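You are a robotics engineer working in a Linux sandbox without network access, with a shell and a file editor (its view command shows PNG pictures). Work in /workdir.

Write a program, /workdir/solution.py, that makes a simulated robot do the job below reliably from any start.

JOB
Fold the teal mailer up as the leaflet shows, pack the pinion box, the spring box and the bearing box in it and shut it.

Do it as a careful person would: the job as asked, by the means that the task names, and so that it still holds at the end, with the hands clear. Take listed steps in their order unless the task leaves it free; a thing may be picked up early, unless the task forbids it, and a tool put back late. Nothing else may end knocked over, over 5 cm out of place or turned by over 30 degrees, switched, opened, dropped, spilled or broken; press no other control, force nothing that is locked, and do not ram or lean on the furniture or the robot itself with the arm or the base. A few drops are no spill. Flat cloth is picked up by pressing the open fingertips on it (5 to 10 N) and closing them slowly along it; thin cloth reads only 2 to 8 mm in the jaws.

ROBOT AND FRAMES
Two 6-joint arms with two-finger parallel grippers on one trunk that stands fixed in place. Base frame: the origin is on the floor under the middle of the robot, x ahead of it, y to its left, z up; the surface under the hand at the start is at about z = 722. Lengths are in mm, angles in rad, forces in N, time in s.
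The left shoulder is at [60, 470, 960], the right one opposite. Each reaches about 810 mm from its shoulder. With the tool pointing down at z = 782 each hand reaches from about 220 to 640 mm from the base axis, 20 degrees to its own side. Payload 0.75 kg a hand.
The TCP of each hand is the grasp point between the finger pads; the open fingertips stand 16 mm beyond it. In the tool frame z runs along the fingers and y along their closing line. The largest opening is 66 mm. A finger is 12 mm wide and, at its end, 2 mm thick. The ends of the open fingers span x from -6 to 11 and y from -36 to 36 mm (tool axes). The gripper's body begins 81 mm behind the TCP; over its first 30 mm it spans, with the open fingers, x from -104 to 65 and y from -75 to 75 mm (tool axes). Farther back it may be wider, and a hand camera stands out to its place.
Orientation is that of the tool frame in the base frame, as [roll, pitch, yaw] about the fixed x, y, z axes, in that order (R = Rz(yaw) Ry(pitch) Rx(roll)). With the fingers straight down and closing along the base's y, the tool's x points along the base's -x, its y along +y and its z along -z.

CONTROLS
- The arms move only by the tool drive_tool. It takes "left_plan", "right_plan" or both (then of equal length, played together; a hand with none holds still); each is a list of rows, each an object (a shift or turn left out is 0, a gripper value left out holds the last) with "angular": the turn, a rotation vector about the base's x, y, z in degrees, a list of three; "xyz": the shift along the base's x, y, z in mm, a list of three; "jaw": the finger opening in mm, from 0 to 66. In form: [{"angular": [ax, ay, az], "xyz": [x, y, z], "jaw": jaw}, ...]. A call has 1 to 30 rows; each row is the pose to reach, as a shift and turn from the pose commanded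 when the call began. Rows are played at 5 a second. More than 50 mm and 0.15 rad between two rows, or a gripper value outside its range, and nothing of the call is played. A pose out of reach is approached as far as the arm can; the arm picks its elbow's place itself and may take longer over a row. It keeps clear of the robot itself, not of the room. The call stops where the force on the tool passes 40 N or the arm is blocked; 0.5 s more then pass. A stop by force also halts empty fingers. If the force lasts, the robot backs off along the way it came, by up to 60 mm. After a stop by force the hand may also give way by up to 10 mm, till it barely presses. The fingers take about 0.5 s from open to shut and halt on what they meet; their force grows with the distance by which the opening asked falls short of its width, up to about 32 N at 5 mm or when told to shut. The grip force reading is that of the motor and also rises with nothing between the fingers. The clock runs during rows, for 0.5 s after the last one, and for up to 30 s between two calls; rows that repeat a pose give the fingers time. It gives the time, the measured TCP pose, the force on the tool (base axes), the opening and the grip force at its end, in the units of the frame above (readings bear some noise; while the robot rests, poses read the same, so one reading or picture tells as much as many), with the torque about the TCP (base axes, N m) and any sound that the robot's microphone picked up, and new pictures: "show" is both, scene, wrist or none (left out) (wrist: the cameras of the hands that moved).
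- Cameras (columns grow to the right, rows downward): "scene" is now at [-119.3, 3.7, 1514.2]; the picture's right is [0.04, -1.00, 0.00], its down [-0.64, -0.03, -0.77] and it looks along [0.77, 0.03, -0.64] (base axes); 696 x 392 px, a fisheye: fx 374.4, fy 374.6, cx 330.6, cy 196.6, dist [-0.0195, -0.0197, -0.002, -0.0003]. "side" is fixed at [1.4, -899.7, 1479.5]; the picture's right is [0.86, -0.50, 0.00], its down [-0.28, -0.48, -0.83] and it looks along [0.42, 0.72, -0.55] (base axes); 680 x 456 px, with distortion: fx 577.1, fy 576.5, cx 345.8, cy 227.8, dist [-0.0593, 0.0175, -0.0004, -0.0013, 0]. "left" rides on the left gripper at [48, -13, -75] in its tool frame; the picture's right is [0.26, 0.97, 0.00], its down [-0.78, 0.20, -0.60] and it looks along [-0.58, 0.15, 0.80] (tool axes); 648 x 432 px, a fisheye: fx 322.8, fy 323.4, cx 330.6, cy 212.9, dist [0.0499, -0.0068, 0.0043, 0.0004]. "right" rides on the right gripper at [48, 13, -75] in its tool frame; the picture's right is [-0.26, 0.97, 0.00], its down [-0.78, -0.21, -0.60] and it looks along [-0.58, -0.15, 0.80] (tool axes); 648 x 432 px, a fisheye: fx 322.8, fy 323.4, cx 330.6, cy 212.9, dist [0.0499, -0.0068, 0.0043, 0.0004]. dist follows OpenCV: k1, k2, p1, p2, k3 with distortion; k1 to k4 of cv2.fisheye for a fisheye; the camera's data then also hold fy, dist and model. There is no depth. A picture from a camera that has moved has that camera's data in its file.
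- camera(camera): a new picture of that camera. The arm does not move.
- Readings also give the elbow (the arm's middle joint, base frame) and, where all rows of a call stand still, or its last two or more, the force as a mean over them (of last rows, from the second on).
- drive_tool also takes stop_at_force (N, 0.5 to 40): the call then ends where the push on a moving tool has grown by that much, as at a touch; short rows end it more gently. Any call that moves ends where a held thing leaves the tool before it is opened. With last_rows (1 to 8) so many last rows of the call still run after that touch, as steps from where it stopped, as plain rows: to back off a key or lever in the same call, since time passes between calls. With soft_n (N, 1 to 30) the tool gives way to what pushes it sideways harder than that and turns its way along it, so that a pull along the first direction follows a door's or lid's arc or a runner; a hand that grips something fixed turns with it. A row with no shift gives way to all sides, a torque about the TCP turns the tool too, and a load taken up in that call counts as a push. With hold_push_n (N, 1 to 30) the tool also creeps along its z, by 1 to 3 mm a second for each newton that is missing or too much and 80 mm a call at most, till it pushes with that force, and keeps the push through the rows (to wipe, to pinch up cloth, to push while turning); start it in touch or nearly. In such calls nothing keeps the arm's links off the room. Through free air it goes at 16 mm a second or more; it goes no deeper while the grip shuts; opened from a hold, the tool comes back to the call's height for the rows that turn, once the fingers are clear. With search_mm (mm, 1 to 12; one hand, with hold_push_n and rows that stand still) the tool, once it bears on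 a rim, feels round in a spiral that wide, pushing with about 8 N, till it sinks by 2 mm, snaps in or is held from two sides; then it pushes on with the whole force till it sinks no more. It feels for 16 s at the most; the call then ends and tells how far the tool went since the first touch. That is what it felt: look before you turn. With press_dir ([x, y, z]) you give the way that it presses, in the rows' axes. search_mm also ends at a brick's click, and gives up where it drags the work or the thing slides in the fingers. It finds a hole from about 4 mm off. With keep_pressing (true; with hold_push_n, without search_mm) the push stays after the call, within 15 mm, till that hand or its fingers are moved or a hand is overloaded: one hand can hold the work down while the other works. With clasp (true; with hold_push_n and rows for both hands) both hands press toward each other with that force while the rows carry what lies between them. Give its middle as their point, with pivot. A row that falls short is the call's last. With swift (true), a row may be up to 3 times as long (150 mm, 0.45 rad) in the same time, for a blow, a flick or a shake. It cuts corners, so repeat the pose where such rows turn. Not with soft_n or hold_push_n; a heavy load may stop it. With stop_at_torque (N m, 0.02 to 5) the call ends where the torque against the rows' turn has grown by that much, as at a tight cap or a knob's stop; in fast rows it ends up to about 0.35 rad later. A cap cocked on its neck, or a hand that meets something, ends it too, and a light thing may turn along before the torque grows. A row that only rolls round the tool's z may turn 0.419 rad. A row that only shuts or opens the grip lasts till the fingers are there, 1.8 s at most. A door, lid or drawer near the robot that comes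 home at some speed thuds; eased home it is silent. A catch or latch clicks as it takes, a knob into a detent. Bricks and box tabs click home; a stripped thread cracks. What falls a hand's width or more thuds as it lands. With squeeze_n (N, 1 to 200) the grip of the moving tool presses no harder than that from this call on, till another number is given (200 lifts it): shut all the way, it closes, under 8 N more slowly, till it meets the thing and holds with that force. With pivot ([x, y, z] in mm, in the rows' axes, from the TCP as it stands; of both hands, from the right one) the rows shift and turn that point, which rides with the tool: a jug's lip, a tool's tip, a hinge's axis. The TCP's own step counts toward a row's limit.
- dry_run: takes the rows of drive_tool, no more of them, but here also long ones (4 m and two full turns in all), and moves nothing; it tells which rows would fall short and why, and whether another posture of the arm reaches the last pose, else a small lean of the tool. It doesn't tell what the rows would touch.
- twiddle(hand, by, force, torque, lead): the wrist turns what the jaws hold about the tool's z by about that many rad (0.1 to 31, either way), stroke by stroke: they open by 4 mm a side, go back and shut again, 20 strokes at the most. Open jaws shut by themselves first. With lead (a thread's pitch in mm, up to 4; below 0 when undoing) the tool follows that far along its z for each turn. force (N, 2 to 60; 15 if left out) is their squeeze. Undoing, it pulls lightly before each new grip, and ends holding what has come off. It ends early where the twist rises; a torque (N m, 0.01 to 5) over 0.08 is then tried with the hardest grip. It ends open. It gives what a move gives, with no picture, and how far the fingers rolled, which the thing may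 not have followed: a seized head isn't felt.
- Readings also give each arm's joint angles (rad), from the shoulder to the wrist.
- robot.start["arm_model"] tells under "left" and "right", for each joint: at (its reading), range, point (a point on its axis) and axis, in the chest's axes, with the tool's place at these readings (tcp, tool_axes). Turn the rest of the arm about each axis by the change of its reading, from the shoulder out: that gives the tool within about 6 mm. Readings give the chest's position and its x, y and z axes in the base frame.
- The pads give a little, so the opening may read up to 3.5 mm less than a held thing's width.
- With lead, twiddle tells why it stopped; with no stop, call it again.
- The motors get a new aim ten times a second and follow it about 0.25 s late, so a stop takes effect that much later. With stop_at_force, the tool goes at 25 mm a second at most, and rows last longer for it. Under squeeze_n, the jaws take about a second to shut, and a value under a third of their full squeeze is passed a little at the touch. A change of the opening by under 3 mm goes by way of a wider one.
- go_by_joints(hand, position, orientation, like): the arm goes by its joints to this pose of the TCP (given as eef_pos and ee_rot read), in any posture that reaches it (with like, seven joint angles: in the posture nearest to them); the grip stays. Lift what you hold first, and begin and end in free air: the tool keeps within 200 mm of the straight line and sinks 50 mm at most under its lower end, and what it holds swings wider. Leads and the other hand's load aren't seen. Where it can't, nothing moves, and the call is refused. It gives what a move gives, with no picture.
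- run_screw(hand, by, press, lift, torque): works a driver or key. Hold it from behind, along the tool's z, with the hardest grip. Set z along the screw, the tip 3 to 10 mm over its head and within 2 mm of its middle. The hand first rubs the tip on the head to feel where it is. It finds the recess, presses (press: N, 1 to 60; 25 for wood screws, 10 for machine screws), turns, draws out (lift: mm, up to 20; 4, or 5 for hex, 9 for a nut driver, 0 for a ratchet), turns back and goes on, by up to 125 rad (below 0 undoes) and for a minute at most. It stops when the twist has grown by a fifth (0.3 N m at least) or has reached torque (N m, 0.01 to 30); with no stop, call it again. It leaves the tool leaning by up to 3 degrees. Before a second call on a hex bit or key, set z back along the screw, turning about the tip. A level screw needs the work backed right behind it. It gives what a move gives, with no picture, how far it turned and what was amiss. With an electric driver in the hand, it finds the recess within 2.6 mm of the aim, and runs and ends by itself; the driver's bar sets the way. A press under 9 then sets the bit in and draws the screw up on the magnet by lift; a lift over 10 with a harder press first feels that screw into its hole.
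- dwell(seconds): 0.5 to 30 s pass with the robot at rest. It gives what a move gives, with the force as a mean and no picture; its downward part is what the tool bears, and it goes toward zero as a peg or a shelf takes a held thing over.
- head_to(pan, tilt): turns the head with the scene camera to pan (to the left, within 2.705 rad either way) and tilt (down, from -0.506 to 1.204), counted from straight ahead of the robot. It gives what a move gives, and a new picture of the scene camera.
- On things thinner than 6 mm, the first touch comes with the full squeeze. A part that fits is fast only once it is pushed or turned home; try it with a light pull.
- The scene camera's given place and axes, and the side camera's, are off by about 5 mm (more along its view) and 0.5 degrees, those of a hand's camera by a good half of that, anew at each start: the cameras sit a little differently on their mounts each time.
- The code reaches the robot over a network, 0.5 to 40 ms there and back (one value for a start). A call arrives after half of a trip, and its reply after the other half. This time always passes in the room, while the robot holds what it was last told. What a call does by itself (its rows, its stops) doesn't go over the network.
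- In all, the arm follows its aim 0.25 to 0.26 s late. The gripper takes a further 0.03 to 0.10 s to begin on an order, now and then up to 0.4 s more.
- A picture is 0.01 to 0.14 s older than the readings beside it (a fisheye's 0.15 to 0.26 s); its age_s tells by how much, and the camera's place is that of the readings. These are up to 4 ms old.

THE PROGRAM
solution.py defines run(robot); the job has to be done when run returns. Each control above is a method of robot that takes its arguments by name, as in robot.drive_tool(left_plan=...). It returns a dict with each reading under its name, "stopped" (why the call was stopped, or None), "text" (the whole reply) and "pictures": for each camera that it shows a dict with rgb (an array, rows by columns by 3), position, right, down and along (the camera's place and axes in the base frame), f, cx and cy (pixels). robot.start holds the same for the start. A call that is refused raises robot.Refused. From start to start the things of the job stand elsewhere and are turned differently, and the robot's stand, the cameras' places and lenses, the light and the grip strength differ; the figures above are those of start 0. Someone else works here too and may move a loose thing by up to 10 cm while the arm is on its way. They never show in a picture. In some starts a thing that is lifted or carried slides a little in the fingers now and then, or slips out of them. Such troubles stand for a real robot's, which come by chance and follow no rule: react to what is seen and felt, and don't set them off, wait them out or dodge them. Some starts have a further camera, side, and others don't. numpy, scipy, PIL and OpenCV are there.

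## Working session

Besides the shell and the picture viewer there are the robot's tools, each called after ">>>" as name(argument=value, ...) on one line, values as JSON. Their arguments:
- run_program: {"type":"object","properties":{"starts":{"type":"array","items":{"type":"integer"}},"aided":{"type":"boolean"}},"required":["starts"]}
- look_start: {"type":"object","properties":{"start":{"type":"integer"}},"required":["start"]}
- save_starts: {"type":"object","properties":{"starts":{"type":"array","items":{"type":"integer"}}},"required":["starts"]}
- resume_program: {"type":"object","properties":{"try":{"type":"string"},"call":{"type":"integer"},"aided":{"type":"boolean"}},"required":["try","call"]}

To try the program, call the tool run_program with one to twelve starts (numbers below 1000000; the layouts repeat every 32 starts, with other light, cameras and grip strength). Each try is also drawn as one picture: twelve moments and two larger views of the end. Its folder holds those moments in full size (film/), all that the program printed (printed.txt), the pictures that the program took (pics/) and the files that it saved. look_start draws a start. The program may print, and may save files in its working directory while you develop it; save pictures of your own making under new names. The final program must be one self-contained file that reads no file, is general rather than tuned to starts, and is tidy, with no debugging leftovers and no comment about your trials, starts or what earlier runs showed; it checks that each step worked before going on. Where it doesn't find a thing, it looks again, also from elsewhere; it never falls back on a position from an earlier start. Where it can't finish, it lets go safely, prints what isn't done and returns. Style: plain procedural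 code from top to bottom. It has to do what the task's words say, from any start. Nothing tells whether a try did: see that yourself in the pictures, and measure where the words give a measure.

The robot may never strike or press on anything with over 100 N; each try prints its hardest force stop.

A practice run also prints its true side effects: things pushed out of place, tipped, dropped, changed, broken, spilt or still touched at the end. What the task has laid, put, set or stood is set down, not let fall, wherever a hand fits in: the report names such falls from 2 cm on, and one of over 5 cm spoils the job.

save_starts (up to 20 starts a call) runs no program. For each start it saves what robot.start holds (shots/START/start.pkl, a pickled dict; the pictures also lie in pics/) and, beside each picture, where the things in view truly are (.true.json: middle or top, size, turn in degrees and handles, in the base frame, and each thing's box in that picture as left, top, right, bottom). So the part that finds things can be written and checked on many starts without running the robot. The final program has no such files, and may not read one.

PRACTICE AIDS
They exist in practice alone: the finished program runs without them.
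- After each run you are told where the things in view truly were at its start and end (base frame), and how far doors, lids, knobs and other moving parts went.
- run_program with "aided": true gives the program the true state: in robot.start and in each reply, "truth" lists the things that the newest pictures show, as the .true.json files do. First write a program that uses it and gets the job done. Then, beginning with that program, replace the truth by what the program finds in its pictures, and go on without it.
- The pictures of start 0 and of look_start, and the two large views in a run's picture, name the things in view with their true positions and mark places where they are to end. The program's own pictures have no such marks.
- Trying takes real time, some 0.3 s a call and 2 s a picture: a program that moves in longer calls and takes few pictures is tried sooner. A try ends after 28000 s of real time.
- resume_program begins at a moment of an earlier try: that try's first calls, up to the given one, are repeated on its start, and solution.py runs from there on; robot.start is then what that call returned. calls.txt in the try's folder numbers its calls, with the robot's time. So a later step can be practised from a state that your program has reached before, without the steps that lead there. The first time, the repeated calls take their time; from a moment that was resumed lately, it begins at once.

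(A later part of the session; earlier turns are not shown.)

View /tmp/m.png

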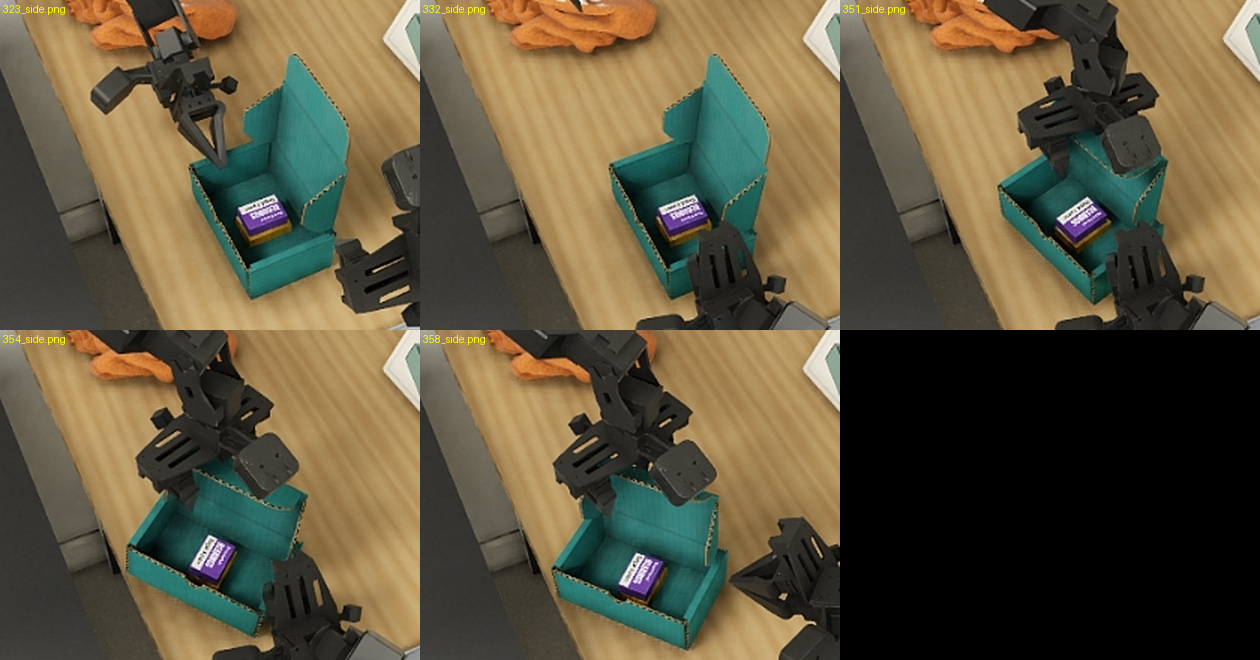

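```bash
cd /workdir; ls dev; wc -l dev/*.py
```

```text
__pycache__
blank.png
cal1.pkl
calposes.py
coll.py
core.py
dv.py
flat.py
job.py
kin.py
lib.py
model.py
mont.py
off.py
pr.sh
util.py
    0 dev/calposes.py
   49 dev/coll.py
  222 dev/core.py
  109 dev/dv.py
   49 dev/flat.py
  365 dev/job.py
   36 dev/kin.py
  102 dev/lib.py
   24 dev/model.py
   17 dev/mont.py
   39 dev/off.py
   30 dev/util.py
 1042 total
```

```bash
cd /workdir; cat dev/core.py dev/model.py dev/dv.py
```

```text
import numpy as np
from scipy.spatial.transform import Rotation

# ---------------------------------------------------------------- arm model
HANDS = ("left", "right")
SHOULDER = {"left": np.array([60.0, 470, 960]), "right": np.array([60.0, -470, 960])}
SIGNS = {"left": np.array([-1.0, 1, 1, -1, 1, -1]), "right": np.ones(6)}
LOW = np.array([-3.05, -1.81, 0.04, -3.05, -1.83, -3.05])
HIGH = np.array([3.05, 1.22, 3.10, 3.05, 2.19, 3.05])
FLANGE = np.array([[0.0, 0, 1], [0, 1, 0], [-1, 0, 0]])
DOWN = np.diag([-1.0, 1, -1])
LAG = np.array([4.5, 12.5, 7.0, 2.5, 2.5, 6.0]) * 1e-3      # rad that friction holds a joint back
GIVE = np.array([5.0, 4.3, 4.0, 15.0, 5.0, 50.0]) * 1e-6    # rad per N mm
rad = np.radians
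ARM = {}


def rot_x(a):
    c, s = np.cos(a), np.sin(a)
    return np.array([[1, 0, 0], [0, c, -s], [0, s, c]])


def rot_y(a):
    c, s = np.cos(a), np.sin(a)
    return np.array([[c, 0, s], [0, 1, 0], [-s, 0, c]])


def rot_z(a):
    c, s = np.cos(a), np.sin(a)
    return np.array([[c, -s, 0], [s, c, 0], [0, 0, 1]])


def rotvec(R):
    return Rotation.from_matrix(R).as_rotvec()


def rotmat(w):
    return Rotation.from_rotvec(w).as_matrix()


def orient(heading, tilt, spin=0):
    """Tool axes: fingers tilted from the vertical toward a heading, then spun about themselves (degrees)."""
    return rot_z(rad(heading)) @ rot_y(-rad(tilt)) @ DOWN @ rot_z(rad(spin))


def chain(hand, q):
    """TCP, tool axes, joint axes and points on these axes."""
    q = q * SIGNS[hand]
    R1 = rot_z(q[0])
    R2 = R1 @ rot_y(q[1])
    elbow = SHOULDER[hand] + R2 @ [60, 0, 300]
    R3 = R2 @ rot_y(q[2] - np.pi / 2)
    wrist = elbow + 300 * R3[:, 0]
    R4 = R3 @ rot_x(q[3])
    R5 = R4 @ rot_y(q[4])
    axes = np.array([R1[:, 2], R1[:, 1], R1[:, 1], R3[:, 0], R4[:, 1], R5[:, 0]]) * SIGNS[hand][:, None]
    points = np.array([SHOULDER[hand], SHOULDER[hand], elbow, wrist, wrist, wrist])
    return wrist + 199.7 * R5[:, 0], R5 @ rot_x(q[5]) @ FLANGE, axes, points


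def solve(hand, P, R, like=None):
    """Joint angles for a pose (the wrist posture nearest to like), or None beyond the arm's length."""
    w = P - 199.7 * R[:, 2] - SHOULDER[hand]
    flat, dist, upper = np.hypot(w[0], w[1]), np.linalg.norm(w), np.hypot(60, 300)
    if dist > upper + 299.5:
        return None
    lean = np.arctan2(flat, w[2]) - np.arccos((upper ** 2 + dist ** 2 - 300 ** 2) / (2 * upper * dist))
    bend = np.pi - np.arccos((upper ** 2 + 300 ** 2 - dist ** 2) / (600 * upper))
    q1, q2, q3 = np.arctan2(w[1], w[0]), lean - np.arctan2(60, 300), bend + np.arctan2(60, 300)
    M = (rot_z(q1) @ rot_y(q2 + q3 - np.pi / 2)).T @ R @ FLANGE.T
    q4, q5, q6 = np.arctan2(M[1, 0], -M[2, 0]), np.arccos(np.clip(M[0, 0], -1, 1)), np.arctan2(M[0, 1], M[0, 2])
    both = [np.array([q1, q2, q3, q4, q5, q6]) * SIGNS[hand],
            np.array([q1, q2, q3, q4 - np.copysign(np.pi, q4), -q5, q6 - np.copysign(np.pi, q6)]) * SIGNS[hand]]
    if like is None:
        return both[0] if abs(q4) < 2.6 else both[1]
    return min(both, key=lambda q: np.abs(q - like).sum())


def sag(hand, q):
    """How far each joint hangs off its command under the arm's weight."""
    P, R, axes, points = chain(hand, q)
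    load = lambda at: np.cross(at - points, [0, 0, -1e-6]).__mul__(axes).sum(1)
    return (load(points[2]) * [0, 49, 0, 0, 0, 0] + load(points[3]) * [0, -17, 45, 0, 0, 0]
            + load(P) * [0, 35, -4, 51, 17, 0] + (load(P - 100 * R[:, 0]) - load(P)) * [0, 0, 0, -22, -18, 39])


# ---------------------------------------------------------------- moving
class Trouble(Exception):
    """The job cannot go on as planned."""


def read_pose(reply, hand):
    return np.array(reply[hand + "_eef_pos"]), Rotation.from_euler("xyz", reply[hand + "_ee_rot"]).as_matrix()


def take_readings(reply):
    for hand, arm in ARM.items():
        joints = np.delete(np.array(reply[hand + "_joint angles"]), 2)
        arm["pose"] = read_pose(reply, hand)
        fine = solve(hand, *arm["pose"], like=joints)
        arm["read"] = fine if fine is not None and np.abs(fine - joints).max() < 0.02 else joints
        arm["force"] = np.array(reply.get(hand + "_mean force", reply[hand + "_ft_force"]))
        arm["width"] = reply[hand + "_gripper_width"]


def begin(robot):
    for hand in HANDS:
        ARM[hand] = dict(offset=np.zeros(6), mount=np.zeros(6), sense=np.zeros(6), bias=np.zeros(6),
                         push=np.zeros(3), jaw=66.0)
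    take_readings(robot.start)
    for hand, arm in ARM.items():
        arm["goal"] = arm["read"].copy()
        arm["command"] = (chain(hand, arm["read"] - sag(hand, arm["read"]))[0], DOWN)


def hand_pose(hand, key="read"):
    """Where the hand truly is (or, with key "goal", where it was last sent)."""
    return chain(hand, ARM[hand][key] + ARM[hand]["offset"])[:2]


def joints_for(hand, P, R, like=None):
    q = solve(hand, P, R, like)
    if q is None or (q - ARM[hand]["offset"] < LOW + 0.03).any() or (q - ARM[hand]["offset"] > HIGH - 0.03).any():
        raise Trouble("the %s hand cannot reach %s" % (hand, np.round(P)))
    return q - ARM[hand]["offset"]


def stations(hand, way, step):
    """Cuts a way of (TCP, axes, jaw, push, free) into rows of (joints, jaw, push); free legs go by the joints."""
    arm = ARM[hand]
    q, jaw, push, rows = arm["goal"], arm["jaw"], arm["push"], []
    for P1, R1, jaw1, push1, free in way:
        P0, R0 = chain(hand, q + arm["offset"])[:2]
        q0, jaw0, push0 = q, jaw, push
        P1, R1 = P0 if P1 is None else P1, R0 if R1 is None else R1
        jaw, push = jaw if jaw1 is None else jaw1, np.zeros(3) if push1 is None else np.array(push1, float)
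        turn = rotvec(R1 @ R0.T)
        count = max(np.linalg.norm(P1 - P0) / step, np.linalg.norm(turn) / min(0.11, step / 100), 1)
        if free:
            q1 = joints_for(hand, P1, R1)
            count = max(count, np.abs(q1 - q0).max() / 0.12)
        count = int(np.ceil(count - 1e-6))
        for t in np.arange(1, count + 1) / count:
            q = q0 + (q1 - q0) * t if free else joints_for(hand, P0 + (P1 - P0) * t, rotmat(turn * t) @ R0, q)
            rows.append((q, jaw0 + (jaw - jaw0) * t, push0 + (push - push0) * t))
    return rows


def aims(hand, rows):
    """Commanded poses that make the soft arm pass through these rows, no step larger than is allowed."""
    arm = ARM[hand]
    last, sense, pose, out = arm["goal"], arm["sense"], arm["command"], []
    for q, jaw, push in rows:
        sense = np.clip(sense + (q - last) / 0.002, -1, 1)
        P, R, axes, points = chain(hand, q)
        torque = np.cross(axes, P + 16 * R[:, 2] - points) @ push
        P, R = chain(hand, q - sag(hand, q) + LAG * sense + GIVE * torque)[:2]
        P, R = P + arm["bias"][:3], rotmat(arm["bias"][3:]) @ R
        turn = rotvec(R @ pose[1].T)
        count = int(max(np.linalg.norm(P - pose[0]) / 48, np.linalg.norm(turn) / 0.145)) + 1
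        for t in np.arange(1, count + 1) / count:
            out.append(dict(command=(pose[0] + (P - pose[0]) * t, rotmat(turn * t) @ pose[1]),
                            goal=last + (q - last) * t, sense=sense, jaw=jaw, push=push))
        last, pose = q, (P, R)
    return out


def play(robot, rows, show="none", **options):
    """Plays rows of both hands together. A stopped call makes the measured pose the new starting point."""
    for hand, arm in ARM.items():
        if arm.pop("slack", False) and hand not in rows:
            rows = {**rows, hand: [(arm["goal"], arm["jaw"], arm["push"])]}
    plans = {hand: aims(hand, r) for hand, r in rows.items()}
    total = max(len(p) for p in plans.values())
    for first in range(0, total, 30):
        last, call = min(first + 30, total), {}
        for hand, plan in plans.items():
            P0, R0 = ARM[hand]["command"]
            part = [plan[min(i, len(plan) - 1)] for i in range(first, last)]
            call[hand + "_plan"] = [dict(xyz=(a["command"][0] - P0).tolist(), jaw=float(a["jaw"]),
                                         angular=np.degrees(rotvec(a["command"][1] @ R0.T)).tolist()) for a in part]
            ARM[hand].update(part[-1])
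        reply = robot.drive_tool(show=show if last == total else "none", **call, **options)
        take_readings(reply)
        if reply["stopped"] or "out of reach" in reply["text"]:
            for hand, arm in ARM.items():
                held = chain(hand, arm["read"] - sag(hand, arm["read"]))[:2]
                if hand in plans:
                    arm.update(command=held, goal=arm["read"], sense=np.zeros(6), push=np.zeros(3), bias=np.zeros(6))
                elif reply["stopped"]:
                    arm.update(command=held, bias=np.zeros(6), slack=True)
            if "left the tool" in str(reply["stopped"]):
                done = first + int(reply["stopped"].split("row ")[1].split()[0])
                rest = {hand: [(a["goal"], a["jaw"], a["push"]) for a in plan[min(done, len(plan) - 1):]]
                        for hand, plan in plans.items()}
                return play(robot, rest, show, **options)
            raise Trouble(reply["stopped"] or [l for l in reply["text"].split("\n") if "out of reach" in l][0])
    return reply


def move(robot, step=20, left=None, right=None, **options):
    ways = {hand: way for hand, way in zip(HANDS, (left, right)) if way}
    return play(robot, {hand: stations(hand, way, step) for hand, way in ways.items()}, **options)


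def trim(robot, hands, tolerance=1.2, rounds=3):
    """In free air: corrects what is left between the goal and the readings."""
    for _ in range(rounds):
        rows = {}
        for hand in hands:
            arm = ARM[hand]
            (P0, R0), (P1, R1) = arm["pose"], chain(hand, arm["goal"])[:2]
            miss = np.r_[P1 - P0, rotvec(R1 @ R0.T)]
            if np.linalg.norm(miss * [1, 1, 1, 30, 30, 30]) > tolerance:
                limit = np.array([30, 30, 30, 0.1, 0.1, 0.1])
                arm["bias"] = np.clip(arm["bias"] + miss, -limit, limit)
                joints = arm["goal"] - arm["read"]
                arm["sense"] = np.clip(arm["sense"] + joints / 0.002 * (np.abs(joints) > 0.002), -1, 1)
                rows[hand] = [(arm["goal"], arm["jaw"], arm["push"])]
        if not rows:
            break
        play(robot, rows)
from core import *

# ---------------------------------------------------------------- the mailer
# Its frame: x toward the lid, y to the left of that, the origin on the table under the middle of the base.
X, Y, Z = np.eye(3)
HINGES = {"front": ("base", -X, 51.5), "back": ("base", X, 51.5), "lid": ("back", X, 112.5), "tuck": ("lid", X, 212)}
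for side, out in (("left", Y), ("right", -Y)):
    HINGES.update({side + " front ear": ("front", out, 79.5), side + " back ear": ("back", out, 79.5),
                   side + " wing": ("lid", out, 72.5), side + " outer": ("base", out, 83.3),
                   side + " top": (side + " outer", out, 144.5), side + " inner": (side + " top", out, 151.5)})


def panel_frame(name, angles):
    """Turn and shift that take a panel from the flat blank to its folded place."""
    if name == "base":
        return np.eye(3), np.zeros(3)
    parent, out, distance = HINGES[name]
    R0, t0 = panel_frame(parent, angles)
    R, at = rotmat(np.cross(out, Z) * rad(angles.get(name, 0))), out * distance + 1.5 * Z
    return R0 @ R, t0 + R0 @ (at - R @ at)


def axes_from(along, closing):
    return np.column_stack([np.cross(closing, along), closing, along])
import pickle, os, copy
import core
from core import *
import lib
np.set_printoptions(suppress=True,precision=1,linewidth=200)
G={'c':np.zeros(3),'M':np.eye(3),'tip':{h:np.array([2,0,16.]) for h in HANDS},'n':0}
class Spy:
    """wraps the robot: remembers the last reply"""
    def __init__(s,robot): s.rb=robot; s.start=robot.start; s.last=robot.start; s.Refused=robot.Refused
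    def __getattr__(s,k):
        def f(**kw):
            r=getattr(s.rb,k)(**kw); G['n']+=1
            s.last=r
            open('texts.txt','a').write('#### %d %s\n%s\n'%(G['n'],k,r['text'].split('truth')[0][:2500]))
            for l in r['text'].split('\n'):
                if k!='camera' and l and not l.startswith(('left_','right_','clock','chest','head pan','truth','left joints','right joints','stops so')): print('   NOTE',G['n'],l[:260])
            return r
        return f
def init(robot,cal,resume=None):
    r=Spy(robot)
    if resume:
        a,g=pickle.load(open('/workdir/runs/%s.pkl'%resume,'rb')); ARM.update(a); G.update(g); take_readings(robot.start); return r
    begin(r); lib.devcal(cal)
    for h in HANDS: ARM[h]['offset']=lib.CAL[h][0]
    frame(r); return r
def mark(name):
    pickle.dump((ARM,G),open(name+'.pkl','wb')); print('MARK',name,G['n'])
def frame(r):
    m=lib.mailer(r.last)
    if m: G['c'],G['M']=m
    else: print('no mailer in truth')
def W(h,p,R=None,jaw=None,push=None,free=False):
    if R is None: R=G['R'+h]
    G['R'+h]=R; Rw=G['M']@R
    return (G['c']+G['M']@np.array(p,float)-Rw@G['tip'][h],Rw,jaw,None if push is None else G['M']@np.array(push,float),free)
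def where(h):
    P,R=hand_pose(h); return G['M'].T@(P+R@G['tip'][h]-G['c'])
def mv(r,h,*way,step=15,**kw): return move(r,step=step,**{h:[W(h,*w) for w in way]},**kw)
def fly(r,h,p,R,jaw=None): return move(r,step=40,**{h:[W(h,p,R,jaw,None,True)]})
def short(n): return ''.join(w[0] for w in n.split()).upper() if ' ' in n else n
def say(r,t,h='right'):
    m=lib.mailer(r.last); mm='box(%.0f,%.0f,%.0f)'%(*(G['M'].T@(m[0]-G['c']))[:2],np.degrees(rotvec(m[1]@G['M'].T))[2]) if m else ''
    tl=[x['tilt'] for x in r.last['truth'] if x['name']=='teal mailer' and x['tilt']]
    print(t,where(h),'F',np.round(G['M'].T@ARM[h]['force']).astype(int),'j%.0f'%ARM[h]['width'],' '.join('%s=%.0f'%(short(k),v) for k,v in lib.angles(r.last).items() if abs(v)>1.9),mm,('tilt%s'%tl if tl else ''),flush=True)
def pic(r,c): return r.camera(camera=c)['pictures'][c]
from model import *
def T(h,p,R,jaw=None,push=None,free=False,y=0):
    G['tip'][h]=np.array([2,y,16.]); return W(h,p,R,jaw,push,free)
def safe(f,*a,**k):
    try: return f(*a,**k)
    except Trouble as e: print('   TROUBLE',e)
def clamp(r,h,name,across,L,top=35,N=14,flip=False):
    _,o,dist=HINGES[name]; H=o*dist+np.array(across,float)+3*Z; hd=np.degrees(np.arctan2(-o[1],-o[0])); J0=min(66,L+10); sg=-1 if flip else 1
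    def w(far,z,t,J,push=None,free=False): return T(h,H-o*far+z*Z,orient(hd,t,90*sg),J,push,free,sg*J/2)
    f0=J0-L-4; t0=np.degrees(2.4/J0); D=[0,0,-N]
    move(r,step=40,**{h:[w(f0,60,t0,J0,None,True),w(f0,6,t0,J0)]}); trim(r,[h])
    move(r,step=4,**{h:[w(f0,0,t0,J0),w(f0,0,t0,J0,D),w(f0-3,0,t0,J0-6,D),w(f0-6,0,t0,J0-12,D)]}); say(r,'clamp',h)
    safe(move,r,step=12,**{h:[w(f0-8,0,-top,J0-15,D)]}); say(r,'turn',h)
    move(r,step=15,**{h:[w(f0-4,3,-top,J0),w(f0-4,12,-top,J0)]}); say(r,'off',h)
def held(h,name,ang,p,gamma=0,jaw=0,push=None,free=False,flip=False):
    """tool lying in the panel's plane, tip at flat point p, leaning by gamma from the outward direction (ccw)"""
    R,t=panel_frame(name,ang); o=rot_z(rad(gamma))@HINGES[name][1]
    return T(h,R@np.array([*p,1.5])+t,R@axes_from(-o,-Z if flip else Z),jaw,push,free)
def scoop(h,name,across,L,flip=False,J=24):
    _,o,dist=HINGES[name]; H=o*dist+np.array(across,float); hd=np.degrees(np.arctan2(-o[1],-o[0])); sg=-1 if flip else 1
    def w(rr,z,t,J,push=None): return T(h,H+o*rr+z*Z,orient(hd,t,90*sg),J,push,False,-sg*max(J,3)/2)
    way=[w(L+8,25,10,50),w(L+6,10,45,J),w(L+4,2,45,J),w(L-9,2,45,J)]
    for a,j in ((15,J-4),(25,12),(35,6),(45,0)): way.append(w((L-12)*np.cos(rad(a)),(L-12)*np.sin(rad(a)),45,j))
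    return way
import job
_frame=frame
def frame(r):
    _frame(r); y=np.degrees(rotvec(G['M'])[2]); y0=job.BOX.get('yaw',0); job.set_frame(G['c'],y+360*round((y0-y)/360)); G['BOX']=job.BOX
_say=say
def say(r,t,h='right'):
    if 'at' in job.BOX: G['c'],G['M']=job.BOX['at'],job.BOX['axes']
    G['tip'][h]=np.array([2,0,16.]); _say(r,t,h)
job.say=say
_init=init
def init(robot,cal,resume=None):
    r=_init(robot,cal,resume)
    if resume and 'BOX' in G: job.BOX.update(G['BOX']); G['BOX']=job.BOX
    return r
LAST={}
def ang(r,name):
    for t in r.last.get('truth',[]):
        if 'now' in t: G.setdefault('ang',{})[t['name'].replace('teal mailer ','')]=t['now']
    return G['ang'].get(name,0)

NAMES={'front wall':'front','back wall':'back','lid':'lid','tuck flap':'tuck'}
for sd in ('left','right'): NAMES.update({sd+' front ear':sd+' front ear',sd+' back ear':sd+' back ear',sd+' lid wing':sd+' wing',sd+' outer wall':sd+' outer',sd+' wall top':sd+' top',sd+' inner wall':sd+' inner'})
_frame2=frame
def frame(r):
    _frame2(r); A=job.BOX.setdefault('angles',{})
    for t in r.last.get('truth',[]):
        k=t['name'].replace('teal mailer ','')
        if 'now' in t and k in NAMES: A[NAMES[k]]=t['now']
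def look(r,*cams):
    """refreshes the truth list with new pictures"""
    for c in cams or ('scene',):
        r.camera(camera=c); frame(r)
    print('  look',np.round(job.BOX['at'][:2]),'%.0f'%job.BOX['yaw'],' '.join('%s=%.0f'%(short(k),v) for k,v in job.BOX['angles'].items() if abs(v)>2.4))

_trim=core.trim
def trim(r,hands,*a,**k):
    m0=[hand_pose(h,'goal')[0]-hand_pose(h)[0] for h in hands]; _trim(r,hands,*a,**k)
    for h,m in zip(hands,m0):
        if np.linalg.norm(m)>4 or np.linalg.norm(hand_pose(h,'goal')[0]-hand_pose(h)[0])>2: print('   trim',h,m,'->',hand_pose(h,'goal')[0]-hand_pose(h)[0],ARM[h]['bias']*[1,1,1,57,57,57])
job.trim=trim
```

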